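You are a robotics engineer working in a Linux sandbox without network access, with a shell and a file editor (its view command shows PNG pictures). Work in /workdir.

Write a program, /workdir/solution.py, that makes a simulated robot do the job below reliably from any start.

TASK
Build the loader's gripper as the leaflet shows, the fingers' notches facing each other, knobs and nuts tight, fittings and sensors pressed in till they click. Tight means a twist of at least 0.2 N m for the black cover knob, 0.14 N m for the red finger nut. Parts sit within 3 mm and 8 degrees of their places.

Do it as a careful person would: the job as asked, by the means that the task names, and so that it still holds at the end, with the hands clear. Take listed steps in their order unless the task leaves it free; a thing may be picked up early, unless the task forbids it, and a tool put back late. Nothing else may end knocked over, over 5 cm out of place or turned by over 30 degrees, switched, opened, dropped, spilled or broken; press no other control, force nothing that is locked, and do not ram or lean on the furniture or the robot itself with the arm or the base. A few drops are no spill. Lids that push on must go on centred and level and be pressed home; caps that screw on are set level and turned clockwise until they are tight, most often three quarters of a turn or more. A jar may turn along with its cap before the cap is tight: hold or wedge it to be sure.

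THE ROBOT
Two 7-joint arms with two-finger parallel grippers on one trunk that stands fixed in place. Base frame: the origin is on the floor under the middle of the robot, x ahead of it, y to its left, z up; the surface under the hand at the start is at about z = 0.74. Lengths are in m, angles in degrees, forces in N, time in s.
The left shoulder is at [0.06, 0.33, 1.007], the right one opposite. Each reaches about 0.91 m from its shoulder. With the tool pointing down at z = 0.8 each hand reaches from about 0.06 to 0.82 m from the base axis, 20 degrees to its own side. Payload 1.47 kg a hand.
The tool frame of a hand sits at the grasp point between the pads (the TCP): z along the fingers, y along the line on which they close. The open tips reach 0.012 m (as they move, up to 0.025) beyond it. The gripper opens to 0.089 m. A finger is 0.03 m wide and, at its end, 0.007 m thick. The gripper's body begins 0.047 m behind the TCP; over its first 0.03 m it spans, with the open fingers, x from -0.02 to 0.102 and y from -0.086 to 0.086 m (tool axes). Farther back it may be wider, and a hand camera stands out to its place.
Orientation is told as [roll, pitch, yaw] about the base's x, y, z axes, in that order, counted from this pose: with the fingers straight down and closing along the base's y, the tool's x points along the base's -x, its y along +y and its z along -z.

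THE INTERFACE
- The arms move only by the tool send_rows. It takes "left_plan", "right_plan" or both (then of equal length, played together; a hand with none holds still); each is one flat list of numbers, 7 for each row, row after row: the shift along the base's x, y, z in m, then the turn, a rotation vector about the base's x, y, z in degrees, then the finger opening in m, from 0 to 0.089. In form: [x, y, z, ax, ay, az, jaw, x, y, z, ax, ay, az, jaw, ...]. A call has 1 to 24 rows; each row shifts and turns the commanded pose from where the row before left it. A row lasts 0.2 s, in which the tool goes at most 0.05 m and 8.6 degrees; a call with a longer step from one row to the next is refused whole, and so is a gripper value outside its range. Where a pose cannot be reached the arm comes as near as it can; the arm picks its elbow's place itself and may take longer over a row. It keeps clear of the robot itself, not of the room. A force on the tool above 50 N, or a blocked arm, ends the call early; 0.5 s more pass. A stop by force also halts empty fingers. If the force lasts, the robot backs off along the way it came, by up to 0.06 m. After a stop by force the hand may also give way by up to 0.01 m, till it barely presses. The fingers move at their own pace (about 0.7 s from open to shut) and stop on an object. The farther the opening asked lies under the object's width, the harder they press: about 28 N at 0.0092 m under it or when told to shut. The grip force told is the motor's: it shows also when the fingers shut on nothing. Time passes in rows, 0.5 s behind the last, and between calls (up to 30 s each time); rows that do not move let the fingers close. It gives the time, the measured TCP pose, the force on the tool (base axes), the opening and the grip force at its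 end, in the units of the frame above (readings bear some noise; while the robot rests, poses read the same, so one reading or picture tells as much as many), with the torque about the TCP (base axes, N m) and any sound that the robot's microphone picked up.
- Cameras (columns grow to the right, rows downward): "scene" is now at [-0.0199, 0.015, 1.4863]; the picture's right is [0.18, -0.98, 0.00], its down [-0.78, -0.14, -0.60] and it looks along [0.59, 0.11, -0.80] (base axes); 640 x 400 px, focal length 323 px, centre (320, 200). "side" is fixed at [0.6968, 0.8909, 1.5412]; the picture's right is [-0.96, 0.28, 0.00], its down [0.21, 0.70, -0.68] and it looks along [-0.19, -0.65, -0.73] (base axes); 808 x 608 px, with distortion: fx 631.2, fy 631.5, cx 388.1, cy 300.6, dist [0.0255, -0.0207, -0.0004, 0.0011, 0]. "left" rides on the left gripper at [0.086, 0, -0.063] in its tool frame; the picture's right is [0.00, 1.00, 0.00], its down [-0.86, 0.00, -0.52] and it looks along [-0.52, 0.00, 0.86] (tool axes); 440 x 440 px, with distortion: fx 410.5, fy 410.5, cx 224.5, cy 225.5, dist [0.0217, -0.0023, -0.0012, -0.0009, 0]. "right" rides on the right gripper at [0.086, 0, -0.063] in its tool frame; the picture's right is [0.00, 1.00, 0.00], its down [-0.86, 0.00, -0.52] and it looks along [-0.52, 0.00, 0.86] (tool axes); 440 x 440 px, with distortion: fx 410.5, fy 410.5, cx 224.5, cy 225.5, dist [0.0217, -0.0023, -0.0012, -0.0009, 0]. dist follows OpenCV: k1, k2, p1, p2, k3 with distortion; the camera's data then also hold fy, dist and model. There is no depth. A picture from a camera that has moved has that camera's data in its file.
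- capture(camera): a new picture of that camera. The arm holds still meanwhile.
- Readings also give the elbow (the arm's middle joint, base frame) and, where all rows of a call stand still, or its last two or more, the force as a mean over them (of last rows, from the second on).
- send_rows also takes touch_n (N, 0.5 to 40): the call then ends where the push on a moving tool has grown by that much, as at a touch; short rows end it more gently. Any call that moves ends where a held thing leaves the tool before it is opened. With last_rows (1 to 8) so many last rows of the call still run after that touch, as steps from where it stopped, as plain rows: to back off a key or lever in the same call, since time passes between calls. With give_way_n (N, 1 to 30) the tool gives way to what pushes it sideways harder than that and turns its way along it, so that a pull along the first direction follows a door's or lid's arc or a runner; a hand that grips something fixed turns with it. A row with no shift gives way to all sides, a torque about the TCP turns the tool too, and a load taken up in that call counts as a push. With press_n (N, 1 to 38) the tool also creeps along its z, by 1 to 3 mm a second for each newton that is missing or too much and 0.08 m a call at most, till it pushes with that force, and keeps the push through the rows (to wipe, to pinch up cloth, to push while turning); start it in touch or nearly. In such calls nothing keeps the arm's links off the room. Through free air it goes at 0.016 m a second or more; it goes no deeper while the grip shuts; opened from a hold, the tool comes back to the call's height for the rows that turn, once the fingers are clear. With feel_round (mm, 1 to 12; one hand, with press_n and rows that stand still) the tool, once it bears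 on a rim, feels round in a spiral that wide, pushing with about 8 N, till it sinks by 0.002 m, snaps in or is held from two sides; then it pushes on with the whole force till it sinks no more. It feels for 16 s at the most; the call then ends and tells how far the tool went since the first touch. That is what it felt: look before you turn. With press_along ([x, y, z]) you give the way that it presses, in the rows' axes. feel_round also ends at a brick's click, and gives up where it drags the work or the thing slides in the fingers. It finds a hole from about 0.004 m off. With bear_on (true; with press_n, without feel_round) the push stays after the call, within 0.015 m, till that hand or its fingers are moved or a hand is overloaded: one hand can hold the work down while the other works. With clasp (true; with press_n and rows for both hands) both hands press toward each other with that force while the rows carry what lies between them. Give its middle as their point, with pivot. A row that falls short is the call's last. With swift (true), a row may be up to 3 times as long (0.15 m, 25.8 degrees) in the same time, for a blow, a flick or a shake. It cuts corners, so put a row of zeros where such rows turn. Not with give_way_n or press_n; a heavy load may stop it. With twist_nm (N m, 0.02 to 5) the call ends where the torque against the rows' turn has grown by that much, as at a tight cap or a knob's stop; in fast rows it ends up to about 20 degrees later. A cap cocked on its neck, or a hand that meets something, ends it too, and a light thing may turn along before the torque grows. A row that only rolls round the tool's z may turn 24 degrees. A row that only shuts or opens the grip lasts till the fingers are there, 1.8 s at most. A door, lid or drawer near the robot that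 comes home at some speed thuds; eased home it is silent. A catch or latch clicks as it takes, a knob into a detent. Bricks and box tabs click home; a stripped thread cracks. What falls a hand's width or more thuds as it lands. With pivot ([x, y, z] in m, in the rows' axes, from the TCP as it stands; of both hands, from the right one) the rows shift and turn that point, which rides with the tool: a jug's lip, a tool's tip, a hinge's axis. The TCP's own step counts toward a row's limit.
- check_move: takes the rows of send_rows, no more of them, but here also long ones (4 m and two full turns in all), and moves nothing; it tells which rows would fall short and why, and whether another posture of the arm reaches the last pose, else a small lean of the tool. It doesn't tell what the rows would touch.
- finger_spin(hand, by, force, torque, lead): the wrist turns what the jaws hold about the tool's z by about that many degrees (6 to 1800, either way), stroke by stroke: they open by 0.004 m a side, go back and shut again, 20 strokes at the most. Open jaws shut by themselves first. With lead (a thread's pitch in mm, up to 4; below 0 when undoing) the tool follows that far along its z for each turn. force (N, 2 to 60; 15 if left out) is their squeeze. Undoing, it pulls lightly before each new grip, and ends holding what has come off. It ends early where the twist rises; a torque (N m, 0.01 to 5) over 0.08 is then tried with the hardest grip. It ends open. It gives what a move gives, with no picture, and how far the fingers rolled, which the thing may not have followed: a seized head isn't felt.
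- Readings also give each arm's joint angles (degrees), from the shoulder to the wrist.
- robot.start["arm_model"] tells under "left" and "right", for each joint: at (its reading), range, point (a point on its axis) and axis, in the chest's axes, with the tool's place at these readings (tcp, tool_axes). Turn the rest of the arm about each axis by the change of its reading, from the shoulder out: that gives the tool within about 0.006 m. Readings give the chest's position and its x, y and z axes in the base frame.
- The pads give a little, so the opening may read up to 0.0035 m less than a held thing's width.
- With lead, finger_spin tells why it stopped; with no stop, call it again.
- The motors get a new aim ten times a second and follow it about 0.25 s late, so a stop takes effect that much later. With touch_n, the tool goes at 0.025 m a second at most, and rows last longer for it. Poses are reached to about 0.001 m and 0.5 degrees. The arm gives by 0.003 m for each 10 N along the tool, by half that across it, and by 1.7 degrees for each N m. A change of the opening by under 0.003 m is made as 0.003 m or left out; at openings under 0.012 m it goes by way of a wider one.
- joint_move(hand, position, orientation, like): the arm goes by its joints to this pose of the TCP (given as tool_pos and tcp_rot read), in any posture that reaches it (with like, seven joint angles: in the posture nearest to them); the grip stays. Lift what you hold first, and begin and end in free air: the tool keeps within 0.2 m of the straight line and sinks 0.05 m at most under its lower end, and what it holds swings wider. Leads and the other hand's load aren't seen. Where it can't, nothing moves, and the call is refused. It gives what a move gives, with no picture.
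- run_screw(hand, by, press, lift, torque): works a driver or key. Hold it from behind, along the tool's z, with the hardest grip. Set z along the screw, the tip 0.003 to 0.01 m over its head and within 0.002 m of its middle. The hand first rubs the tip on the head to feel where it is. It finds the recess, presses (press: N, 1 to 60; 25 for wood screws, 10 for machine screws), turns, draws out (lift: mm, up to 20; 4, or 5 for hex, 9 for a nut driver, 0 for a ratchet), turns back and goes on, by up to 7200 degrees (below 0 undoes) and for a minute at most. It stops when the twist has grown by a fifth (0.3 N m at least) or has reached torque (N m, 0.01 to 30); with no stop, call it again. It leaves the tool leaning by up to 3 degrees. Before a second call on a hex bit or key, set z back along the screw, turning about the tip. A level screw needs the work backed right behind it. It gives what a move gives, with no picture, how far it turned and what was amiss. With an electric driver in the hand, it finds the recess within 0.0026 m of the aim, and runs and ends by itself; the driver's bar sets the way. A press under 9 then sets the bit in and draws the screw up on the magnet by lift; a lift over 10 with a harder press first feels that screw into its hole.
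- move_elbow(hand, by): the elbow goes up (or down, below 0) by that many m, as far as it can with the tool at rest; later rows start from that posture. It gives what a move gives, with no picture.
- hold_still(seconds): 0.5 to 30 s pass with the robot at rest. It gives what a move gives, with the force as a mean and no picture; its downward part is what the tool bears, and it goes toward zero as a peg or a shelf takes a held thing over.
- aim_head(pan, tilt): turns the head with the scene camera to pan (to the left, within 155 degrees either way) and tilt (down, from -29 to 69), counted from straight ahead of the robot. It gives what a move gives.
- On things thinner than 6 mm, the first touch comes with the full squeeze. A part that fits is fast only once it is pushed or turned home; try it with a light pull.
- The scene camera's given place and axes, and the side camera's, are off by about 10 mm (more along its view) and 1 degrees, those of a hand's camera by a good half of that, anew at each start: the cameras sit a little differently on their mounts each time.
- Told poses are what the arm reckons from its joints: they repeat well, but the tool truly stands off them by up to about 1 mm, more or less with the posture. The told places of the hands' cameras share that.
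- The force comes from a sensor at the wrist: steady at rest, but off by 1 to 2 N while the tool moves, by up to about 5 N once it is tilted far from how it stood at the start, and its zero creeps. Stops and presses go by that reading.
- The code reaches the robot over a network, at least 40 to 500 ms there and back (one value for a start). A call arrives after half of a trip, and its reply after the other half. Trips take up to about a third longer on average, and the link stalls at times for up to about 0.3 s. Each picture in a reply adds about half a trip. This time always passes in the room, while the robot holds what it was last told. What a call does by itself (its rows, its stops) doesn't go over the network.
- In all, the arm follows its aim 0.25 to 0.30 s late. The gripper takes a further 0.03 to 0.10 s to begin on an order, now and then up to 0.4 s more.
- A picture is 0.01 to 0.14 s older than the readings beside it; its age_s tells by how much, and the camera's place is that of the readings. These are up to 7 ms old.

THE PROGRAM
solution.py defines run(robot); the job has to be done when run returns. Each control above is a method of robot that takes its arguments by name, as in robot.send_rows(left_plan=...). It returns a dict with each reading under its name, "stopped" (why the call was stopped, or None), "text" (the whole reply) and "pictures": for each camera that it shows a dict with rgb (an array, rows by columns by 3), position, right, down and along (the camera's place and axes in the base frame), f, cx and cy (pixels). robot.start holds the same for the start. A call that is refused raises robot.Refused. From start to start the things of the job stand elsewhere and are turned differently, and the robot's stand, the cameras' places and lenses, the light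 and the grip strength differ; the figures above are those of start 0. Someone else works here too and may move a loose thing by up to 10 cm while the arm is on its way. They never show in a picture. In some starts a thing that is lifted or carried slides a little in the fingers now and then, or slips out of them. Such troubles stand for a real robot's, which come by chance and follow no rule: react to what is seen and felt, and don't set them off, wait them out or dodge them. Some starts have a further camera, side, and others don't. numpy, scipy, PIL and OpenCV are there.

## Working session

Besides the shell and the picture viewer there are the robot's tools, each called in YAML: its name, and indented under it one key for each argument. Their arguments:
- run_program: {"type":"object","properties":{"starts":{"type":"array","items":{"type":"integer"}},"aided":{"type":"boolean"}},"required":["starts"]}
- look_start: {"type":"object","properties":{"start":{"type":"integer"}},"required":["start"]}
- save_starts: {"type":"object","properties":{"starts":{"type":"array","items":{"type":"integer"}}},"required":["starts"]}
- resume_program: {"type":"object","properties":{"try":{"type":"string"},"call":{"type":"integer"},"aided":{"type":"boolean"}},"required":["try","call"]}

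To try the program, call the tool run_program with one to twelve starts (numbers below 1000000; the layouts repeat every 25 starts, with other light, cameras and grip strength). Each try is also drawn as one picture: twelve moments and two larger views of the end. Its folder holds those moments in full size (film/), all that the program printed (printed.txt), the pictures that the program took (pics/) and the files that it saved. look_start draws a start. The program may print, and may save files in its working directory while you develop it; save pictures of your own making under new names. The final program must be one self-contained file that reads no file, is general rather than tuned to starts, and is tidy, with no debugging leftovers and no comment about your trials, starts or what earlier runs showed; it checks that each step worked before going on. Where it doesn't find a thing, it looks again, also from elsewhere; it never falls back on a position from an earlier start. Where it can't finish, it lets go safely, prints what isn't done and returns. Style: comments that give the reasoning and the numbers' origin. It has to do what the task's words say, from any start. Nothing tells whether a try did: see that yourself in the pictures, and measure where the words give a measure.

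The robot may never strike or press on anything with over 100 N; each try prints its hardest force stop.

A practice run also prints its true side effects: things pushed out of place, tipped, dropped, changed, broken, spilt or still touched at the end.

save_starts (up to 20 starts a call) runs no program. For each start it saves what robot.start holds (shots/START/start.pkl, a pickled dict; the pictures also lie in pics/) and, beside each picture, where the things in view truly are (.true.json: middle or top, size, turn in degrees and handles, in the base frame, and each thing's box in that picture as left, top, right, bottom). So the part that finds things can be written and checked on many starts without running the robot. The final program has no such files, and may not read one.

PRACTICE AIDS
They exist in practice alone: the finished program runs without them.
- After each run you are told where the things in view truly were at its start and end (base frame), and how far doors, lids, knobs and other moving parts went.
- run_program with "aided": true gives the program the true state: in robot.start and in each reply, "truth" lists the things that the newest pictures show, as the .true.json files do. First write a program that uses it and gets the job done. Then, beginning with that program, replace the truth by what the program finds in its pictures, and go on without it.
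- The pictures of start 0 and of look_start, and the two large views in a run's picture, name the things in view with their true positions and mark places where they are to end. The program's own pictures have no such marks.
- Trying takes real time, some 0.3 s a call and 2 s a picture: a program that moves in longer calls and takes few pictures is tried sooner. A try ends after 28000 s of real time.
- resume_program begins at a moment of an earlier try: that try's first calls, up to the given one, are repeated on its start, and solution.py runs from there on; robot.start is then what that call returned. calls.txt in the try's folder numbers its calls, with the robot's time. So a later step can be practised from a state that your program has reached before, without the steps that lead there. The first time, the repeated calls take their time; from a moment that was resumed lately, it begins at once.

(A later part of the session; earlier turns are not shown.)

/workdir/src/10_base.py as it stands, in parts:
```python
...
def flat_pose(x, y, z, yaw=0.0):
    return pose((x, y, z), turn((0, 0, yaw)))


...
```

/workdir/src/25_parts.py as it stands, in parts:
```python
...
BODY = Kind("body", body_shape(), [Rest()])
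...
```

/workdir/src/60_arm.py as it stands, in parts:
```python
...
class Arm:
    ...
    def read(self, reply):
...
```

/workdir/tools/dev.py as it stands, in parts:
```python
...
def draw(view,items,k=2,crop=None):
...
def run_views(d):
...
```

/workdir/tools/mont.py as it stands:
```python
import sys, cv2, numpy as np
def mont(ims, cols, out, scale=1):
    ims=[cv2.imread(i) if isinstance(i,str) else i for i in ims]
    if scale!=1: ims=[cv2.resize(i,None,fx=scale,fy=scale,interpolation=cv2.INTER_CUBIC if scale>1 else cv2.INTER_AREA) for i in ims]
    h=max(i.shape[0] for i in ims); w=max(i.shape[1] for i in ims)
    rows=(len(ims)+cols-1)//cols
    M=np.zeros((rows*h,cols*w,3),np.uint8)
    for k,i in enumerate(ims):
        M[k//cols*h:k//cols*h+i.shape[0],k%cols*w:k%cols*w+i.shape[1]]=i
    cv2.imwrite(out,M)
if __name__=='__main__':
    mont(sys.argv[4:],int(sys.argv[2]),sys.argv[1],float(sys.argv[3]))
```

run_program:
  starts: [50,51,54,65,70,71,74,73]

```text
start 50: the program ran to its end; ended at 3494 s after 2009 calls; force stops 0; side effects: none; picture: runs/020_start50/film.png
truly, at the start (base frame, m): brass pinion middle [0.397, 0.164, 0.754], turned -151.0 degrees; slotted cover middle [0.666, 0.477, 0.757], turned -81.0 degrees; rack slide middle [0.421, 0.56, 0.767], turned 14.0 degrees; blue riser block middle [0.708, 0.131, 0.746], turned 164.0 degrees; notched finger middle [0.432, 0.309, 0.747], turned 8.0 degrees; rack slide middle [0.553, 0.594, 0.767], turned -180.0 degrees; blue riser block middle [0.842, -0.211, 0.746], turned -115.0 degrees; notched finger middle [0.551, -0.307, 0.747], turned -112.0 degrees; black cover knob middle [0.413, 0.458, 0.748], turned -86.0 degrees; red finger nut middle [0.365, -0.057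, 0.748], turned 44.0 degrees; brass air fitting middle [0.695, 0.313, 0.748], turned 27.0 degrees; orange jaw sensor middle [0.467, 0.174, 0.748], turned 57.0 degrees; black cover knob middle [0.383, 0.226, 0.748], turned -36.0 degrees; red finger nut middle [0.547, -0.16, 0.748], turned 23.0 degrees; brass air fitting middle [0.757, 0.083, 0.748], turned -164.0 degrees; orange jaw sensor middle [0.592, -0.047, 0.748], turned -92.0 degrees
truly, at the end (base frame, m): brass pinion middle [0.62, 0.15, 0.79], turned -73.0 degrees; slotted cover middle [0.62, 0.15, 0.791], turned 90.0 degrees; rack slide middle [0.62, 0.134, 0.803], turned -91.0 degrees; blue riser block middle [0.621, 0.204, 0.801], turned -180.0 degrees; notched finger middle [0.621, 0.192, 0.814], turned 90.0 degrees; rack slide middle [0.62, 0.167, 0.803], turned 89.0 degrees; blue riser block middle [0.62, 0.097, 0.801], turned -91.0 degrees; notched finger middle [0.62, 0.108, 0.814], turned -90.0 degrees; black cover knob middle [0.62, 0.248, 0.802], turned 175.0 degrees; red finger nut middle [0.62, 0.204, 0.83], turned 50.0 degrees; brass air fitting middle [0.57, 0.176, 0.774], turned -30.0 degrees; orange jaw sensor middle [0.57, 0.23, 0.78], turned 176.0 degrees; black cover knob middle [0.62, 0.052, 0.802], turned -98.0 degrees; red finger nut middle [0.62, 0.097, 0.83], turned -17.0 degrees; brass air fitting middle [0.57, 0.124, 0.774], turned 30.0 degrees; orange jaw sensor middle [0.57, 0.07, 0.78], turned 139.0 degrees
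Trouble: the pinion slipped out of the fingers
Trouble: the rack slipped out of the fingers
Trouble: the cover slipped out of the fingers
Trouble: the knob slipped out of the fingers
Trouble: the nut slipped out of the fingers
Trouble: the nut slipped out of the fingers
Trouble: the fingers missed the nut
Trouble: the fingers missed the nut
Trouble: the fingers missed the nut
Trouble: the fitting slipped out of the fingers
Trouble: the fitting could not be brought within reach
Trouble: the fitting could not be brought within reach
Trouble: the fitting could not be brought within reach
Trouble: the fitting could not be brought within reach
Trouble: the fitting slipped out of the fingers
Trouble: the fitting slipped out of the fingers
The gripper is built.

start 51: the program ran to its end; ended at 3217 s after 2048 calls; force stops 0; side effects: none; picture: runs/020_start51/film.png
truly, at the start (base frame, m): brass pinion middle [0.691, -0.054, 0.754], turned 49.0 degrees; slotted cover middle [0.705, 0.227, 0.757], turned -81.0 degrees; rack slide middle [0.435, 0.022, 0.767], turned 13.0 degrees; blue riser block middle [0.776, -0.085, 0.746], turned 70.0 degrees; notched finger middle [0.767, -0.144, 0.747], turned 21.0 degrees; rack slide middle [0.532, 0.254, 0.767], turned -54.0 degrees; blue riser block middle [0.498, -0.064, 0.746], turned 48.0 degrees; notched finger middle [0.564, -0.327, 0.747], turned -159.0 degrees; black cover knob middle [0.391, 0.14, 0.748], turned -133.0 degrees; red finger nut middle [0.442, -0.119, 0.748], turned 84.0 degrees; brass air fitting middle [0.541, -0.244, 0.748], turned -142.0 degrees; orange jaw sensor middle [0.447, -0.292, 0.748], turned 55.0 degrees; black cover knob middle [0.692, 0.07, 0.748], turned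 96.0 degrees; red finger nut middle [0.699, -0.118, 0.748], turned 154.0 degrees; brass air fitting middle [0.638, -0.306, 0.748], turned 31.0 degrees; orange jaw sensor middle [0.494, -0.12, 0.748], turned 162.0 degrees
truly, at the end (base frame, m): brass pinion middle [0.62, -0.05, 0.79], turned 51.0 degrees; slotted cover middle [0.62, -0.05, 0.791], turned -90.0 degrees; rack slide middle [0.62, -0.065, 0.803], turned -91.0 degrees; blue riser block middle [0.62, -0.102, 0.801], turned 0.0 degrees; notched finger middle [0.62, -0.01, 0.814], turned 90.0 degrees; rack slide middle [0.62, -0.034, 0.803], turned 89.0 degrees; blue riser block middle [0.62, 0.002, 0.801], turned -1.0 degrees; notched finger middle [0.62, -0.091, 0.814], turned -90.0 degrees; black cover knob middle [0.62, -0.148, 0.802], turned -173.0 degrees; red finger nut middle [0.62, -0.102, 0.83], turned -168.0 degrees; brass air fitting middle [0.57, -0.076, 0.774], turned -160.0 degrees; orange jaw sensor middle [0.57, -0.13, 0.78], turned 168.0 degrees; black cover knob middle [0.62, 0.048, 0.802], turned 5.0 degrees; red finger nut middle [0.62, 0.003, 0.83], turned -159.0 degrees; brass air fitting middle [0.57, -0.024, 0.774], turned 89.0 degrees; orange jaw sensor middle [0.57, 0.03, 0.78], turned -44.0 degrees
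Trouble: the pinion slipped out of the fingers
Trouble: the rack is no longer where it was seen
Trouble: the rack slipped out of the fingers
Trouble: the cover slipped out of the fingers
Trouble: the cover slipped out of the fingers
Trouble: the knob slipped out of the fingers
Trouble: the notched finger slipped out of the fingers
Trouble: the notched finger slipped out of the fingers
Trouble: the nut slipped out of the fingers
Trouble: the nut slipped out of the fingers
Trouble: the fitting slipped out of the fingers
Trouble: the fingers missed the fitting
Trouble: the fingers missed the fitting
Trouble: the fitting slipped out of the fingers
Trouble: the fingers missed the fitting
Trouble: the fitting slipped out of the fingers
Trouble: the fitting slipped out of the fingers
Trouble: the sensor slipped out of the fingers
Trouble: the sensor slipped out of the fingers
The gripper is built.

start 54: the program ran to its end; ended at 1417 s after 867 calls; force stops 0; side effects: none; picture: runs/020_start54/film.png
truly, at the start (base frame, m): brass pinion middle [0.828, -0.074, 0.754], turned 10.0 degrees; slotted cover middle [0.769, 0.291, 0.757], turned -70.0 degrees; rack slide middle [0.475, 0.125, 0.767], turned -4.0 degrees; blue riser block middle [0.695, -0.374, 0.746], turned -53.0 degrees; notched finger middle [0.582, 0.182, 0.747], turned -19.0 degrees; rack slide middle [0.626, 0.336, 0.767], turned -31.0 degrees; blue riser block middle [0.61, -0.338, 0.746], turned 23.0 degrees; notched finger middle [0.501, -0.005, 0.747], turned -25.0 degrees; black cover knob middle [0.459, 0.214, 0.748], turned -54.0 degrees; red finger nut middle [0.627, -0.257, 0.748], turned 91.0 degrees; brass air fitting middle [0.85, -0.288, 0.748], turned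 -56.0 degrees; orange jaw sensor middle [0.902, -0.367, 0.748], turned 47.0 degrees; black cover knob middle [0.539, 0.306, 0.748], turned -81.0 degrees; red finger nut middle [0.826, -0.457, 0.748], turned 77.0 degrees; brass air fitting middle [0.608, -0.192, 0.748], turned 117.0 degrees; orange jaw sensor middle [0.691, -0.17, 0.748], turned -146.0 degrees
truly, at the end (base frame, m): brass pinion middle [0.67, 0.0, 0.79], turned 12.0 degrees; slotted cover middle [0.67, 0.0, 0.791], turned -90.0 degrees; rack slide middle [0.67, -0.015, 0.803], turned -90.0 degrees; blue riser block middle [0.695, -0.162, 0.746], turned -8.0 degrees; notched finger middle [0.582, 0.182, 0.747], turned -19.0 degrees; rack slide middle [0.67, 0.017, 0.803], turned 90.0 degrees; blue riser block middle [0.671, 0.053, 0.801], turned -1.0 degrees; notched finger middle [0.501, -0.005, 0.747], turned -25.0 degrees; black cover knob middle [0.67, -0.098, 0.802], turned -100.0 degrees; red finger nut middle [0.627, -0.257, 0.748], turned 91.0 degrees; brass air fitting middle [0.85, -0.288, 0.748], turned -56.0 degrees; orange jaw sensor middle [0.902, -0.367, 0.748], turned 47.0 degrees; black cover knob middle [0.67, 0.098, 0.802], turned -152.0 degrees; red finger nut middle [0.826, -0.457, 0.748], turned 77.0 degrees; brass air fitting middle [0.608, -0.192, 0.748], turned 117.0 degrees; orange jaw sensor middle [0.709, -0.209, 0.748], turned 120.0 degrees
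Trouble: the pinion slipped out of the fingers
Trouble: the rack slipped out of the fingers
Trouble: the cover slipped out of the fingers
Trouble: the knob slipped out of the fingers
Trouble: the riser slipped out of the fingers
Trouble: the riser slipped out of the fingers
Trouble: no way was found to take the riser
Trouble: no way was found to take the riser
Trouble: no way was found to take the riser
Trouble: no way was found to take the riser
Trouble: no way was found to take the riser
Trouble: no way was found to take the riser
Trouble: no way was found to take the riser
Not done: right riser, left notched finger, right notched finger, left nut, right nut, left fitting, right fitting, left sensor, right sensor.

start 65: the program ran to its end; ended at 2664 s after 1651 calls; force stops 0; side effects: none; picture: runs/020_start65/film.png
truly, at the start (base frame, m): brass pinion middle [0.698, 0.162, 0.754], turned 114.0 degrees; slotted cover middle [0.717, 0.339, 0.757], turned -81.0 degrees; rack slide middle [0.302, 0.186, 0.767], turned -121.0 degrees; blue riser block middle [0.701, 0.042, 0.746], turned 94.0 degrees; notched finger middle [0.399, 0.064, 0.747], turned -106.0 degrees; rack slide middle [0.6, 0.431, 0.767], turned 6.0 degrees; blue riser block middle [0.533, -0.325, 0.746], turned -132.0 degrees; notched finger middle [0.798, -0.259, 0.747], turned -52.0 degrees; black cover knob middle [0.426, 0.162, 0.748], turned -146.0 degrees; red finger nut middle [0.751, -0.14, 0.748], turned -102.0 degrees; brass air fitting middle [0.752, 0.129, 0.748], turned 101.0 degrees; orange jaw sensor middle [0.573, -0.228, 0.748], turned -76.0 degrees; black cover knob middle [0.628, 0.307, 0.748], turned -45.0 degrees; red finger nut middle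 [0.583, -0.298, 0.748], turned 59.0 degrees; brass air fitting middle [0.696, -0.005, 0.748], turned -18.0 degrees; orange jaw sensor middle [0.638, -0.156, 0.748], turned -43.0 degrees
truly, at the end (base frame, m): brass pinion middle [0.62, 0.05, 0.79], turned -120.0 degrees; slotted cover middle [0.62, 0.05, 0.791], turned -90.0 degrees; rack slide middle [0.62, 0.035, 0.803], turned -90.0 degrees; blue riser block middle [0.62, 0.101, 0.801], turned 180.0 degrees; notched finger middle [0.62, 0.09, 0.814], turned 89.0 degrees; rack slide middle [0.62, 0.065, 0.803], turned 89.0 degrees; blue riser block middle [0.62, -0.002, 0.801], turned -1.0 degrees; notched finger middle [0.62, 0.01, 0.814], turned -89.0 degrees; black cover knob middle [0.62, -0.048, 0.802], turned 176.0 degrees; red finger nut middle [0.62, 0.102, 0.83], turned -12.0 degrees; brass air fitting middle [0.572, 0.016, 0.778], turned 168.0 degrees; orange jaw sensor middle [0.573, -0.228, 0.748], turned -76.0 degrees; black cover knob middle [0.62, 0.148, 0.802], turned -97.0 degrees; red finger nut middle [0.62, -0.002, 0.83], turned 75.0 degrees; brass air fitting middle [0.57, 0.076, 0.774], turned 90.0 degrees; orange jaw sensor middle [0.638, -0.156, 0.748], turned -43.0 degrees
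Trouble: the pinion slipped out of the fingers
Trouble: the rack slipped out of the fingers
Trouble: the right knob does not go in
Trouble: the riser slipped out of the fingers
Trouble: the riser slipped out of the fingers
Trouble: the notched finger slipped out of the fingers
Trouble: the notched finger slipped out of the fingers
Trouble: the fitting slipped out of the fingers
Trouble: no fitting is to be seen lying on the mat
Trouble: no fitting is to be seen lying on the mat
Trouble: no fitting is to be seen lying on the mat
Trouble: no fitting is to be seen lying on the mat
Trouble: no fitting is to be seen lying on the mat
Trouble: no fitting is to be seen lying on the mat
Trouble: no fitting is to be seen lying on the mat
Trouble: no fitting is to be seen lying on the mat
Not done: right fitting, left sensor, right sensor.

start 70: the program ran to its end; ended at 508 s after 265 calls; force stops 0; side effects: none; picture: runs/020_start70/film.png
truly, at the start (base frame, m): brass pinion middle [0.413, 0.141, 0.754], turned -145.0 degrees; slotted cover middle [0.705, 0.428, 0.757], turned -98.0 degrees; rack slide middle [0.532, 0.362, 0.767], turned -177.0 degrees; blue riser block middle [0.725, 0.113, 0.746], turned -119.0 degrees; notched finger middle [0.623, -0.097, 0.747], turned 54.0 degrees; rack slide middle [0.396, 0.524, 0.767], turned -167.0 degrees; blue riser block middle [0.548, -0.05, 0.746], turned 107.0 degrees; notched finger middle [0.572, -0.192, 0.747], turned 93.0 degrees; black cover knob middle [0.487, 0.071, 0.748], turned -69.0 degrees; red finger nut middle [0.67, -0.268, 0.748], turned -115.0 degrees; brass air fitting middle [0.539, 0.257, 0.748], turned 1.0 degrees; orange jaw sensor middle [0.51, 0.188, 0.748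], turned 60.0 degrees; black cover knob middle [0.384, 0.207, 0.748], turned 110.0 degrees; red finger nut middle [0.748, 0.027, 0.748], turned 14.0 degrees; brass air fitting middle [0.758, -0.165, 0.748], turned 36.0 degrees; orange jaw sensor middle [0.779, -0.317, 0.748], turned -39.0 degrees
truly, at the end (base frame, m): brass pinion middle [0.413, 0.141, 0.754], turned -145.0 degrees; slotted cover middle [0.705, 0.428, 0.757], turned -98.0 degrees; rack slide middle [0.532, 0.362, 0.767], turned -177.0 degrees; blue riser block middle [0.725, 0.113, 0.746], turned -119.0 degrees; notched finger middle [0.623, -0.097, 0.747], turned 54.0 degrees; rack slide middle [0.396, 0.524, 0.767], turned -167.0 degrees; blue riser block middle [0.548, -0.05, 0.746], turned 107.0 degrees; notched finger middle [0.572, -0.192, 0.747], turned 93.0 degrees; black cover knob middle [0.487, 0.071, 0.748], turned -69.0 degrees; red finger nut middle [0.67, -0.268, 0.748], turned -115.0 degrees; brass air fitting middle [0.539, 0.257, 0.748], turned 1.0 degrees; orange jaw sensor middle [0.51, 0.188, 0.748], turned 60.0 degrees; black cover knob middle [0.384, 0.207, 0.748], turned 110.0 degrees; red finger nut middle [0.748, 0.027, 0.748], turned 14.0 degrees; brass air fitting middle [0.758, -0.165, 0.748], turned 36.0 degrees; orange jaw sensor middle [0.779, -0.317, 0.748], turned -39.0 degrees
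Trouble: the right camera does not make out the body
Trouble: the right camera does not make out the body
Trouble: the right camera does not make out the body
Trouble: the right camera does not make out the body
Trouble: the right camera does not make out the body
Trouble: the right camera does not make out the body
Trouble: the right camera does not make out the body
Trouble: the right camera does not make out the body
Not done: pinion, left rack, right rack, cover, left knob, right knob, left riser, right riser, left notched finger, right notched finger, left nut, right nut, left fitting, right fitting, left sensor, right sensor.

start 71: the program ran to its end; ended at 1037 s after 501 calls; force stops 0; side effects: none; picture: runs/020_start71/film.png
truly, at the start (base frame, m): brass pinion middle [0.708, 0.172, 0.754], turned 147.0 degrees; slotted cover middle [0.711, 0.368, 0.757], turned -82.0 degrees; rack slide middle [0.467, 0.172, 0.767], turned 125.0 degrees; blue riser block middle [0.753, 0.09, 0.746], turned 97.0 degrees; notched finger middle [0.54, -0.213, 0.747], turned 21.0 degrees; rack slide middle [0.475, 0.438, 0.767], turned 147.0 degrees; blue riser block middle [0.783, -0.22, 0.746], turned -55.0 degrees; notched finger middle [0.42, 0.016, 0.747], turned 32.0 degrees; black cover knob middle [0.509, 0.007, 0.748], turned -124.0 degrees; red finger nut middle [0.731, -0.327, 0.748], turned -138.0 degrees; brass air fitting middle [0.623, -0.255, 0.748], turned 67.0 degrees; orange jaw sensor middle [0.612, -0.092, 0.748], turned 88.0 degrees; black cover knob middle [0.47, 0.328, 0.748], turned 152.0 degrees; red finger nut middle [0.755, -0.15, 0.748], turned 66.0 degrees; brass air fitting middle [0.554, -0.099, 0.748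], turned -30.0 degrees; orange jaw sensor middle [0.719, 0.129, 0.749], turned 38.0 degrees
truly, at the end (base frame, m): brass pinion middle [0.62, 0.1, 0.79], turned -168.0 degrees; slotted cover middle [0.687, 0.047, 0.754], turned -96.0 degrees; rack slide middle [0.62, 0.083, 0.803], turned -90.0 degrees; blue riser block middle [0.755, 0.09, 0.746], turned 96.0 degrees; notched finger middle [0.54, -0.213, 0.747], turned 21.0 degrees; rack slide middle [0.62, 0.116, 0.803], turned 91.0 degrees; blue riser block middle [0.783, -0.22, 0.746], turned -55.0 degrees; notched finger middle [0.42, 0.016, 0.747], turned 32.0 degrees; black cover knob middle [0.509, 0.007, 0.748], turned -124.0 degrees; red finger nut middle [0.731, -0.327, 0.748], turned -138.0 degrees; brass air fitting middle [0.623, -0.255, 0.748], turned 67.0 degrees; orange jaw sensor middle [0.612, -0.092, 0.748], turned 88.0 degrees; black cover knob middle [0.47, 0.328, 0.748], turned 152.0 degrees; red finger nut middle [0.755, -0.15, 0.748], turned 66.0 degrees; brass air fitting middle [0.554, -0.099, 0.748], turned -30.0 degrees; orange jaw sensor middle [0.732, 0.093, 0.748], turned -163.0 degrees
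Trouble: the rack slipped out of the fingers
Trouble: the cover slipped out of the fingers
Trouble: the cover could not be laid the right way up
Trouble: no way was found to free the cover
Trouble: no way was found to free the cover
Trouble: no way was found to free the cover
Trouble: no way was found to free the cover
Trouble: no way was found to free the cover
Trouble: no way was found to free the cover
Not done: cover, left knob, right knob, left riser, right riser, left notched finger, right notched finger, left nut, right nut, left fitting, right fitting, left sensor, right sensor.

start 74: the program ran to its end; ended at 2803 s after 1792 calls; force stops 0; side effects: none; picture: runs/020_start74/film.png
truly, at the start (base frame, m): brass pinion middle [0.463, 0.125, 0.754], turned -27.0 degrees; slotted cover middle [0.69, 0.373, 0.757], turned -74.0 degrees; rack slide middle [0.661, 0.17, 0.767], turned -41.0 degrees; blue riser block middle [0.893, -0.332, 0.746], turned -138.0 degrees; notched finger middle [0.567, -0.231, 0.747], turned -160.0 degrees; rack slide middle [0.436, 0.224, 0.767], turned 135.0 degrees; blue riser block middle [0.789, -0.323, 0.746], turned -9.0 degrees; notched finger middle [0.426, 0.018, 0.747], turned 24.0 degrees; black cover knob middle [0.557, 0.32, 0.748], turned -71.0 degrees; red finger nut middle [0.428, -0.048, 0.748], turned 161.0 degrees; brass air fitting middle [0.616, -0.364, 0.748], turned 62.0 degrees; orange jaw sensor middle [0.492, -0.134, 0.748], turned 121.0 degrees; black cover knob middle [0.378, 0.335, 0.748], turned 154.0 degrees; red finger nut middle [0.701, -0.422, 0.748], turned 112.0 degrees; brass air fitting middle [0.527, -0.024, 0.748], turned -44.0 degrees; orange jaw sensor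 middle [0.564, -0.097, 0.751], turned -66.0 degrees
truly, at the end (base frame, m): brass pinion middle [0.62, 0.05, 0.79], turned -28.0 degrees; slotted cover middle [0.62, 0.051, 0.791], turned -90.0 degrees; rack slide middle [0.62, 0.034, 0.803], turned -91.0 degrees; blue riser block middle [0.62, -0.003, 0.801], turned 180.0 degrees; notched finger middle [0.62, 0.009, 0.814], turned -90.0 degrees; rack slide middle [0.62, 0.067, 0.803], turned 89.0 degrees; blue riser block middle [0.62, 0.104, 0.801], turned 90.0 degrees; notched finger middle [0.62, 0.092, 0.814], turned 90.0 degrees; black cover knob middle [0.62, -0.048, 0.802], turned -144.0 degrees; red finger nut middle [0.62, 0.104, 0.83], turned -158.0 degrees; brass air fitting middle [0.57, 0.024, 0.774], turned -90.0 degrees; orange jaw sensor middle [0.57, 0.13, 0.78], turned 172.0 degrees; black cover knob middle [0.62, 0.148, 0.802], turned 83.0 degrees; red finger nut middle [0.62, -0.003, 0.83], turned -44.0 degrees; brass air fitting middle [0.57, 0.076, 0.774], turned 91.0 degrees; orange jaw sensor middle [0.57, -0.03, 0.78], turned 159.0 degrees
Trouble: the cover slipped out of the fingers
Trouble: the cover could not be laid the right way up
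Trouble: the cover slipped out of the fingers
Trouble: the riser slipped out of the fingers
Trouble: the fingers missed the riser
Trouble: the fingers missed the riser
Trouble: the fingers missed the riser
Trouble: the fingers missed the riser
Trouble: the riser slipped out of the fingers
Trouble: the notched finger slipped out of the fingers
Trouble: the notched finger slipped out of the fingers
Trouble: the notched finger slipped out of the fingers
Trouble: the nut slipped out of the fingers
Trouble: the fitting slipped out of the fingers
Trouble: the fitting slipped out of the fingers
The gripper is built.

start 73: the program ran to its end; ended at 1839 s after 1073 calls; force stops 0; side effects: none; picture: runs/020_start73/film.png
truly, at the start (base frame, m): brass pinion middle [0.352, 0.16, 0.754], turned 65.0 degrees; slotted cover middle [0.669, 0.507, 0.757], turned -92.0 degrees; rack slide middle [0.456, 0.431, 0.767], turned -1.0 degrees; blue riser block middle [0.777, -0.269, 0.746], turned 110.0 degrees; notched finger middle [0.441, 0.114, 0.747], turned -49.0 degrees; rack slide middle [0.47, 0.532, 0.767], turned 173.0 degrees; blue riser block middle [0.635, -0.098, 0.746], turned -104.0 degrees; notched finger middle [0.45, -0.229, 0.747], turned 171.0 degrees; black cover knob middle [0.489, 0.307, 0.748], turned -115.0 degrees; red finger nut middle [0.449, 0.037, 0.748], turned 151.0 degrees; brass air fitting middle [0.507, 0.126, 0.748], turned 126.0 degrees; orange jaw sensor middle [0.582, -0.145, 0.748], turned -23.0 degrees; black cover knob middle [0.644, 0.333, 0.748], turned 3.0 degrees; red finger nut middle [0.295, -0.111, 0.748], turned 105.0 degrees; brass air fitting middle [0.588, -0.059, 0.748], turned -6.0 degrees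; orange jaw sensor middle [0.86, -0.137, 0.748], turned 34.0 degrees
truly, at the end (base frame, m): brass pinion middle [0.619, 0.15, 0.79], turned 79.0 degrees; slotted cover middle [0.62, 0.15, 0.791], turned 90.0 degrees; rack slide middle [0.62, 0.135, 0.803], turned -90.0 degrees; blue riser block middle [0.62, 0.098, 0.801], turned -180.0 degrees; notched finger middle [0.62, 0.191, 0.814], turned 90.0 degrees; rack slide middle [0.62, 0.166, 0.803], turned 89.0 degrees; blue riser block middle [0.62, 0.203, 0.801], turned 179.0 degrees; notched finger middle [0.62, 0.11, 0.814], turned -90.0 degrees; black cover knob middle [0.62, 0.248, 0.802], turned 170.0 degrees; red finger nut middle [0.62, 0.203, 0.83], turned -96.0 degrees; brass air fitting middle [0.476, -0.042, 0.748], turned -60.0 degrees; orange jaw sensor middle [0.582, -0.145, 0.748], turned -23.0 degrees; black cover knob middle [0.62, 0.052, 0.802], turned -98.0 degrees; red finger nut middle [0.62, 0.098, 0.83], turned 159.0 degrees; brass air fitting middle [0.588, -0.059, 0.748], turned -6.0 degrees; orange jaw sensor middle [0.86, -0.137, 0.748], turned 34.0 degrees
Trouble: the knob slipped out of the fingers
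Trouble: the riser slipped out of the fingers
Trouble: the riser is no longer where it was seen
Trouble: the notched finger slipped out of the fingers
Trouble: no way was found to free the notched finger
Trouble: no way was found to free the notched finger
Trouble: no way was found to free the notched finger
Trouble: the nut slipped out of the fingers
Trouble: the fitting slipped out of the fingers
Trouble: there is no clear way
Trouble: there is no clear way
Trouble: there is no clear way
Trouble: there is no clear way
Trouble: there is no clear way
Trouble: there is no clear way
Trouble: there is no clear way
Not done: left fitting, right fitting, left sensor, right sensor.
```

```bash
cd /workdir; grep -v '^    #' runs/020_start70/log.txt | head -30; cat src/30_view.py src/40_see.py
```

```text
      body [621.1853 142.6728 748.2119] 0.03584 0.3445 0.8151
      body [621.3701 142.6762 747.7196] 0.03069 0.6068 0.8348
      body [621.0716 143.025  749.6547] 0.2093 0.4756 0.9013
      body [ 505.8359 -665.3961  738.7189] -89.48 0.3452 0.1375
      body [ 833.6367 -654.1031  742.8621] -89.46 0.3362 0.1254
sighting right 0.4146
sighting right 0.373
sighting right 0.4204
TROUBLE the right camera does not make out the body 
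      body [621.4482 142.4413 748.5758] 0.01488 0.3767 0.8485
      body [621.3096 142.7508 748.1399] 0.02394 0.6576 0.8387
      body [621.0235 143.0474 749.5727] 0.1527 0.4758 0.8959
      body [ 507.2117 -664.4568  740.8674] -89.48 0.3422 0.1423
      body [ 835.814  -664.8271  738.2597] -89.51 0.3216 0.1409
sighting right 0.4271
sighting right 0.3539
sighting right 0.4187
TROUBLE the right camera does not make out the body 
      body [621.0143 142.2565 748.6625] 0.09585 0.3677 0.8565
      body [621.1055 142.3442 747.2862] -0.01511 0.6181 0.8378
      body [621.0966 142.7779 749.5281] 0.2155 0.5034 0.8868
      body [ 502.7226 -633.4759  744.9842] 90.53 0.3254 0.1407
      body [ 834.0783 -665.0798  737.2282] -89.49 0.3314 0.1393
sighting right 0.4124
sighting right 0.3769
sighting right 0.4133
TROUBLE the right camera does not make out the body 
      body [621.2636 142.2597 748.2704] 0.1296 0.3509 0.8054
      body [621.1436 142.4851 747.9743] 0.03947 0.6083 0.8364
      body [621.2467 142.9764 749.2162] 0.1986 0.4677 0.9006


# --------------------------------------------------------------------------
# Pictures, and fitting the edges of a shape to them
# --------------------------------------------------------------------------

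FAINT = 7.0  # in tone per pixel: grain gives slopes of about 2, a faint edge 6, a plain one over 20
CAMERA = pose((0.086, 0, -0.063), turn((0, -31.1, 0)) @ turn((0, 0, 90)))  # as told, in the tool frame


class View:
    """A picture of a hand's camera, taken with the fingers at `width`."""

    def __init__(self, picture, mount, width):
        u, _, vt = np.linalg.svd(np.array([picture["right"], picture["down"], picture["along"]], float).T)
        self.told = pose(picture["position"], u @ vt)
        self.tool, self.width = self.told @ inverse(CAMERA), width
        self.focal = np.array([picture["f"], picture.get("fy", picture["f"])])
        self.centre = np.array([picture["cx"], picture["cy"]])
        self.dist = np.array(picture.get("dist", np.zeros(5)), float)
        self.rgb = np.ascontiguousarray(picture["rgb"])
        # The square root evens out contrast between dark and bright parts.
        self.tone = cv2.GaussianBlur(np.sqrt(self.rgb.astype(np.float32) * 255), (0, 0), 0.6)
        self.remount(mount)

    def remount(self, mount):
        """`mount` corrects the camera's told pose."""
        self.pose = self.told @ mount
        fingers = np.zeros(self.rgb.shape[:2], np.uint8)
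        for box in finger_boxes(self.width):
            pixels = self.project(apply(self.tool, box_corners(box)))
            cv2.fillConvexPoly(fingers, cv2.convexHull(np.round(pixels).astype(np.int32)), 1)
        self.blocked = grown(fingers, 2)  # the pixels behind the hand's own fingers

    @property
    def eye(self):
        return self.pose[:3, 3]

    def masks(self):
        return colour_masks(self.rgb)

    def contrast(self):
        """For each of eight directions, how plainly (up to 1) an edge that faces that way shows."""
        dy, dx = np.gradient(self.tone, axis=(0, 1))
        slopes = np.array([((dx * c + dy * s) ** 2).sum(2) for c, s in polar(1.0, np.arange(8) * 22.5)], np.float32)
        plain = (slopes - np.roll(slopes, 4, 0)) / (slopes + np.roll(slopes, 4, 0) + FAINT ** 2) * ~self.blocked
        return np.array([cv2.GaussianBlur(layer, (0, 0), 1.0) for layer in plain])

    def project(self, points, camera=None):
        local = apply(inverse(self.pose if camera is None else camera), points)
        xy = np.clip(local[..., :2] / np.maximum(local[..., 2:], 0.01), -1.5, 1.5)
        x, y = xy[..., 0], xy[..., 1]
        k1, k2, p1, p2, k3 = self.dist
        r2 = x * x + y * y
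        gain = 1 + r2 * (k1 + r2 * (k2 + r2 * k3))
        bent = np.stack([x * gain + 2 * p1 * x * y + p2 * (r2 + 2 * x * x),
                         y * gain + 2 * p2 * x * y + p1 * (r2 + 2 * y * y)], -1)
        return bent * self.focal + self.centre

    def on_level(self, pixels, z):
        """Where the rays through these pixels meet the level z."""
        K = np.array([[self.focal[0], 0, self.centre[0]], [0, self.focal[1], self.centre[1]], [0, 0, 1]])
        xy = cv2.undistortPoints(np.asarray(pixels, float).reshape(-1, 1, 2), K, self.dist).reshape(-1, 2)
        rays = np.c_[xy, np.ones(len(xy))] @ self.pose[:3, :3].T
        return self.eye + rays * ((z - self.eye[2]) / np.minimum(rays[:, 2:], -0.01))

    def shows(self, pixels, border=3):
        height, width = self.blocked.shape
        u, v = np.moveaxis(np.round(pixels).astype(int), -1, 0)
        inside = (u >= border) & (u < width - border) & (v >= border) & (v < height - border)
        return inside & ~self.blocked[np.clip(v, 0, height - 1), np.clip(u, 0, width - 1)]

    def sample(self, image, pixels):
        pixels = pixels.astype(np.float32)
        return cv2.remap(image, pixels[..., 0], pixels[..., 1], cv2.INTER_LINEAR, borderMode=cv2.BORDER_REPLICATE)


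def facing(normals):
    """Which layer of a view's contrast belongs to each edge normal."""
    return np.round(np.degrees(np.arctan2(normals[..., 1], normals[..., 0])) / 22.5).astype(int) % 8


RAY_STEPS = np.r_[np.arange(0.7, 8, 0.8), np.arange(8, 70, 2.5)] * MM


def rays_to(eye, points):
    return points[:, None] + unit(eye - points)[:, None] * RAY_STEPS[:, None]


def visible_edges(view, shape, T, others=()):
    """Edge points of the shape at pose T that the view shows, with their normals in the picture."""
    eye = apply(inverse(T), view.eye)
    points, tangents = shape.edges(eye)
    pixels = view.project(apply(T, points))
    along = view.project(apply(T, points + tangents * MM)) - pixels
    seen = view.shows(pixels) & (np.linalg.norm(along, axis=1) > 0.25)
    rays = rays_to(eye, points[seen])
    hidden = shape.contains(rays).any(1)
    for other, other_pose in others:
        hidden |= other.contains(apply(inverse(other_pose) @ T, rays)).any(1)
    seen[seen] = ~hidden
    return seen, points[seen], pixels[seen], unit(along[seen][:, ::-1] * (1, -1))


def find_edges(view, pixels, normals, reach):
    """For each point, the offset along its normal to the likeliest edge, and a weight of 0 to 1."""
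    if not len(pixels):
        return np.zeros(0), np.zeros(0)
    offsets = np.arange(-np.ceil(reach) - 1.5, np.ceil(reach) + 2, 0.5)
    lines = pixels[:, None] + normals[:, None] * offsets[:, None]
    sideways = normals[:, None, ::-1] * (1, -1)
    profile = sum(view.sample(view.tone, lines + k * sideways) for k in (-1, 0, 1)) / 3
    slope = np.linalg.norm(profile[:, 2:] - profile[:, :-2], axis=2)
    offsets = offsets[1:-1]
    before, middle, after = slope[:, :-2], slope[:, 1:-1], slope[:, 2:]
    strength = middle ** 2 / (middle ** 2 + FAINT ** 2)
    merit = (middle >= before) * (middle > after) * strength * middle ** 0.3
    merit *= np.exp(-0.5 * (offsets[1:-1] / (0.7 * reach)) ** 2)
    rows, best = np.arange(len(pixels)), merit.argmax(1)
    a, b, c = before[rows, best], middle[rows, best], after[rows, best]
    found = offsets[1:-1][best] + 0.25 * np.clip((a - c) / np.minimum(a - 2 * b + c, -1e-6), -1, 1)
    clear = view.shows(pixels + normals * found[:, None])
    return found, strength[rows, best] * (merit[rows, best] > 0) * clear


def tip_reach(width):
    """How far the fingertips stand beyond the TCP: they swing on links 55 mm long."""
    return (np.sqrt(55.0 ** 2 - (width / MM / 2 - 9) ** 2) - 29.8) * MM


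def finger_boxes(width):
    """(low, high) corners, in the tool frame, of the boxes that make up the two fingers."""
    tip, pad = tip_reach(width) / MM, width / MM / 2
    boxes = [((-15.5, pad, tip - 42), (15.5, pad + 7, tip)),
             ((-10, pad + 7, tip - 42), (10, pad + 14, tip - 10)),
             ((-14, pad + 2, tip - 56), (14, pad + 21, tip - 37))]
    return [np.array(box) * (1, side, 1) * MM for box in boxes for side in (-1, 1)]


def box_corners(box):
    return np.array(list(itertools.product(*box.T)))


def edge_slopes(view, points, normals, frame):
    """Pixels that each edge point moves along its normal, per mm and degree that `frame` moves."""
    pixels = view.project(points)
    moved = [view.project(apply(nudged(frame, 0.01 * step) @ inverse(frame), points)) for step in np.eye(6)]
    return ((np.array(moved) - pixels) * normals).sum(2).T / 0.01


def robust_step(slopes, offsets, weights, reach, so_far, slack):
    """One least-squares step that discounts stray edges and stays within about `slack` of the guess."""
    free = slack > 0
    slopes = slopes * free
    prior = np.diag(1 / np.where(free, slack, 1.0) ** 2)
    step = np.zeros(len(slack))
    # Neighbouring points err alike, so all together count as 40 that are good to a pixel.
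    weights = weights * min(1.0, 40 / max(weights.sum(), 1.0))
    for _ in range(6):
        w = weights / (1 + ((offsets - slopes @ step) / (0.35 * reach)) ** 2)
        step = np.linalg.solve(slopes.T @ (slopes * w[:, None]) + prior, slopes.T @ (w * offsets) - prior @ so_far)
    return step


def support_of(view, shape, T, others=()):
    """The share of the shape's visible edges that the picture bears out, and their number."""
    _, _, pixels, normals = visible_edges(view, shape, T, others)
    offsets, weights = find_edges(view, pixels, normals, 2.0)
    return (weights * np.exp(-0.5 * (offsets / 1.2) ** 2)).sum() / max(len(pixels), 1), len(pixels)


def fit(view, shape, T, frame, slack, reach, others=()):
    """Moves a shape from pose T onto its edges in the view.

    `slack` tells how far it may be off, in mm along and degrees about the axes
    of `frame`; `reach` is how far (m) edges are first searched for.
    """
    six, local = np.zeros(6), inverse(frame) @ T
    first = reach * view.focal[0] / np.linalg.norm(frame[:3, 3] - view.eye)
    for reach in np.r_[np.geomspace(max(first, 2.0), 2.0, 5), 1.5, 1.5]:
        _, points, pixels, normals = visible_edges(view, shape, T, others)
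        slopes = edge_slopes(view, apply(T, points), normals, nudged(frame, six))
        six += robust_step(slopes, *find_edges(view, pixels, normals, reach), reach, six, np.array(slack, float))
        T = nudged(frame, six) @ local
    return T


def slides(view, shape, T, reach, others=(), count=3):
    """The few shifts across the line of sight, up to `reach`, that lay most of a shape's edges on edges."""
    _, points, pixels, normals = visible_edges(view, shape, T, others)
    if not len(points):
        return []
    pixel = (apply(T, points.mean(0)) - view.eye) @ view.pose[:3, 2] / view.focal[0]
    n = int(np.ceil(reach / pixel))
    layers = np.pad(view.contrast, ((0, 0), (n, n), (n, n)))
    score = sum(layers[k, v:v + 2 * n + 1, u:u + 2 * n + 1]
                for k, (u, v) in zip(facing(normals), np.round(pixels).astype(int)))
    peaks = np.argwhere(score == ndimage.maximum_filter(score, 5))
    peaks = peaks[np.argsort(-score[tuple(peaks.T)])[:count]]
    return (peaks[:, ::-1] - n) * pixel @ view.pose[:3, :2].T


def best_fit(view, shape, T, frame, slack, reach, starts, others=()):
    """Fits from several first guesses (nudges of `frame`); gives the best support and its pose."""
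    fits = []
    for six in starts:
        moved = nudged(frame, six)
        found = fit(view, shape, moved @ inverse(frame) @ T, moved, slack, reach, others)
        fits.append((support_of(view, shape, found, others)[0], found))
    best = max(support for support, _ in fits)
    return next(entry for entry in fits if entry[0] > best - 0.02)  # among equals, the earlier guess


# --------------------------------------------------------------------------
# Finding things by colour and outline
# --------------------------------------------------------------------------

def colour_masks(rgb):
    """Sorts pixels by colour. Logarithms, taken relative to the green mat, cancel the
    brightness and colour cast of the camera."""
    red, green, blue = np.moveaxis(np.log(cv2.GaussianBlur(rgb.astype(np.float32), (0, 0), 0.7) + 6), -1, 0)
    u, v = red - green, blue - green
    mat = (u + v < -0.2) & (np.abs(u - v) < 0.4) & (green > 3.6)
    if mat.sum() < 500:
        raise Trouble("the mat is out of sight")
    for _ in range(2):
        u0, v0 = np.median(u[mat]), np.median(v[mat])
        mat = np.hypot(u - u0, v - v0) < 0.13
    shade = green - np.median(green[mat])
    u, v = u - u0 - 0.23, v - v0 - 0.17  # grey lies this far from the mat's green
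    depth, hue = np.hypot(u, v), np.degrees(np.arctan2(v, u))
    grey = (depth < 0.17) & ~mat
    return {
        "mat": mat,
        "grey": grey | (depth < 0.3) & (hue > 45) & ~mat,  # the body's slate is a little blue
        "light": grey & (shade > 0),
        "dark": grey & (shade < -0.1) | (shade < -1.1) & (depth < 0.35),
        "red": (depth > 0.35) & (hue > -28) & (hue < 20),
        "orange": (depth > 0.4) & (hue > -67) & (hue <= -28),
        "brass": ((depth > 0.35) | (depth > 0.12) & (shade > 0.3)) & (hue > -105) & (hue <= -67),  # pale where it glares
        "blue": (depth > 0.35) & (hue > 105),
        "wood": (depth > 0.17) & (depth < 0.7) & (hue > -85) & (hue < -30),
    }


def disc(radius):
    size = 2 * int(round(radius)) + 1
    return cv2.getStructuringElement(cv2.MORPH_ELLIPSE, (size, size))


def grown(mask, radius):
    return cv2.dilate(mask.astype(np.uint8), disc(radius)) > 0


def silhouette(view, kind, T, margin):
    """The pixels that a thing covers, and `margin` pixels around."""
    mask = np.zeros(view.blocked.shape, np.uint8)
    pixels = np.round(view.project(apply(T, kind.skin))).astype(int)
    inside = ((pixels >= 0) & (pixels < mask.shape[::-1])).all(1)
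    mask[pixels[inside, 1], pixels[inside, 0]] = 1
    gap = kind.grain * view.focal[0] / np.linalg.norm(apply(T, kind.middle) - view.eye)
    return grown(mask, margin + 0.7 * gap)


class Finder:
    """Slides drawings of a kind, in each rest and yaw, over the patches of its colour."""

    MARGIN = 60  # pixels of unseen space around the picture, so that things on its border can match

    def __init__(self, view, kind, level, ignored):
        self.view, self.kind, self.level = view, kind, level
        masks = view.masks
        metres_per_pixel = (view.eye[2] - level) / view.focal[0]
        self.scale = min(1.0, metres_per_pixel / (1.5 * kind.grain))
        self.pixel = metres_per_pixel / self.scale
        seen = ~view.blocked & ~ignored
        self.own = [COLOURS[c] for c in np.unique(kind.colours)]
        self.inner = {name: self.shrunk(seen * (2.0 * masks[name] - 1)) for name in self.own}
        # Around a thing lies mat. Its own colour there speaks most against it.
        self.outer = self.shrunk(seen * (0.7 * ~masks["mat"] + 0.6 * masks[kind.main_colour] - 0.4)) + 0.4
        self.patches = self.shrunk(seen & masks[kind.main_colour]) > 0.5

    def shrunk(self, image):
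        small = cv2.resize(image.astype(np.float32), None, fx=self.scale, fy=self.scale, interpolation=cv2.INTER_AREA)
        return np.pad(small, self.MARGIN)

    def to_small(self, pixels):
        return (pixels + 0.5) * self.scale - 0.5 + self.MARGIN

    def to_level(self, small, z):
        return self.view.on_level((np.array(small) - self.MARGIN + 0.5) / self.scale - 0.5, z)[0]

    def score_map(self, T, colours, window):
        """Scores (1 at best) for shifts of the drawing that keep its middle inside the window."""
        points = apply(T, self.kind.skin)
        order = np.argsort(points[:, 2])
        pixels = np.round(self.to_small(self.view.project(points[order]))).astype(int)
        blur = 2 if self.scale > 0.75 else 1  # colours bleed by a pixel or two
        rim = int(np.ceil(3 * MM / self.pixel)) + blur
        corner = pixels.min(0) - rim
        drawing = np.zeros((pixels.max(0) + rim + 1 - corner)[::-1], np.uint8)
        drawing[pixels[:, 1] - corner[1], pixels[:, 0] - corner[0]] = colours[order]
        halo = grown(drawing, rim) & ~grown(drawing, blur)
        middle = self.to_small(self.view.project(apply(T, self.kind.middle))) - corner
        left, top = np.maximum(window[0] - middle, 0).astype(int)
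        right, bottom = (window[1] - middle + drawing.shape[::-1] + 1).astype(int)
        if min(np.array(self.outer[top:bottom, left:right].shape) - drawing.shape) < 0:
            return np.zeros((1, 1)), middle

        def overlap(image, mask):
            return cv2.matchTemplate(image[top:bottom, left:right], mask.astype(np.float32), cv2.TM_CCORR)

        score = sum(overlap(self.inner[name], drawing == COLOURS.index(name)) for name in self.own)
        score = score / (drawing > COLOURS.index("any")).sum() - overlap(self.outer, halo) / halo.sum()
        return score, middle + (left, top)

    def best_in(self, window, rest):
        kind = self.kind
        spot = self.to_level(window.mean(0), self.level)
        # Bare metal mirrors the mat, except on faces that look up.
        colours = kind.colours.copy()
        covered = kind.shape.contains(kind.skin + rest.axes[2] * kind.grain)
        colours[covered & (colours == COLOURS.index("light"))] = COLOURS.index("any")
        step = min(15.0, np.degrees(5.5 * MM / kind.radius))
        best = (-1.0, None)
        for yaw in np.linspace(0, rest.period, max(1, int(rest.period / step)), endpoint=False):
            T = kind.lying(rest, *spot[:2], self.level, yaw)
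            scores, origin = self.score_map(T, colours, window)
            if scores.max() > best[0]:
                peak = origin + np.unravel_index(scores.argmax(), scores.shape)[::-1]
                found = self.to_level(peak, apply(T, kind.middle)[2])
                best = (float(scores.max()), kind.lying(rest, *found[:2], self.level, yaw))
        return best

    def candidates(self):
        """(score, rest, pose) for each patch of the right colour and size."""
        _, _, stats, _ = cv2.connectedComponentsWithStats(grown(self.patches, 1).astype(np.uint8))
        least = 0.35 * (self.kind.radius / self.pixel) ** 2
        for x, y, width, height, area in stats[1:]:
            if area > least and max(width, height) > 0.5 * self.kind.radius / self.pixel:
                for rest in self.kind.rests:
                    score, T = self.best_in(np.array([(x, y), (x + width, y + height)]), rest)
                    if T is not None:
                        yield score, rest, T
```

```bash
cd /workdir && cat > /tmp/t.py <<'EOF'
exec(open('/workdir/tools/dev.py').read())
vs=run_views('runs/020_start70')[:15]
T=flat_pose(0.62,0.15,0.74,0)
ims=[draw(v,[(BODY.shape,T)],1) for v in vs[12:15]]
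cv2.imwrite('v/a.png',np.hstack(ims))
EOF
python3 /tmp/t.py; grep -h -e sighting -e calibration runs/0{19,20}_*/log.txt | grep -v 0.4 | awk '/calib/{print}' | cut -c1-200
```

```text
calibration [ 3.5553  3.3272  0.0063 -0.2853  0.5165 -1.1694  2.3505  0.2765 -0.7213 -0.2232 -0.7174 -0.0306 -0.9107  0.5559 -0.3366  0.2302] rms [0.1692 0.2328 0.2294 0.1686 0.2294 0.2728]
calibration [ 8.3727  6.077   0.0251 -0.8946 -2.4415  1.9965  2.9858  0.7484 -0.2455  0.5175 -3.575  -3.5407  1.7343  0.7023 -0.1798  0.9542] rms [0.1369 0.2258 0.2003 0.1168 0.2895 0.2651]
calibration [-9.363  -5.9072  0.0063  0.3092  6.068   4.2827  5.7569 -0.6241 -0.1333 -0.2358  1.5958  3.6988  5.9475  0.2762 -0.2666  0.2959] rms [0.1548 0.1388 0.2309 0.1658 0.0676 0.0989]
calibration [ -3.8772  -1.8288   0.0025  -0.1253   4.723    3.8805  -3.1682  -0.0086  -0.3754   0.189    0.6542   3.6334 -11.7694   0.1793  -0.5464   0.313 ] rms [0.3075 0.3511 0.2622 0.1828 0.1665 0.
calibration [-2.815   3.1046  0.0056 -0.6363 -0.8344  2.7835  5.4512 -0.0177 -0.2463  0.691  -4.3039 -3.8955  5.8382 -0.0861  0.2148  0.8407] rms [0.1601 0.1658 0.2372 0.1484 0.0708 0.093 ]
```

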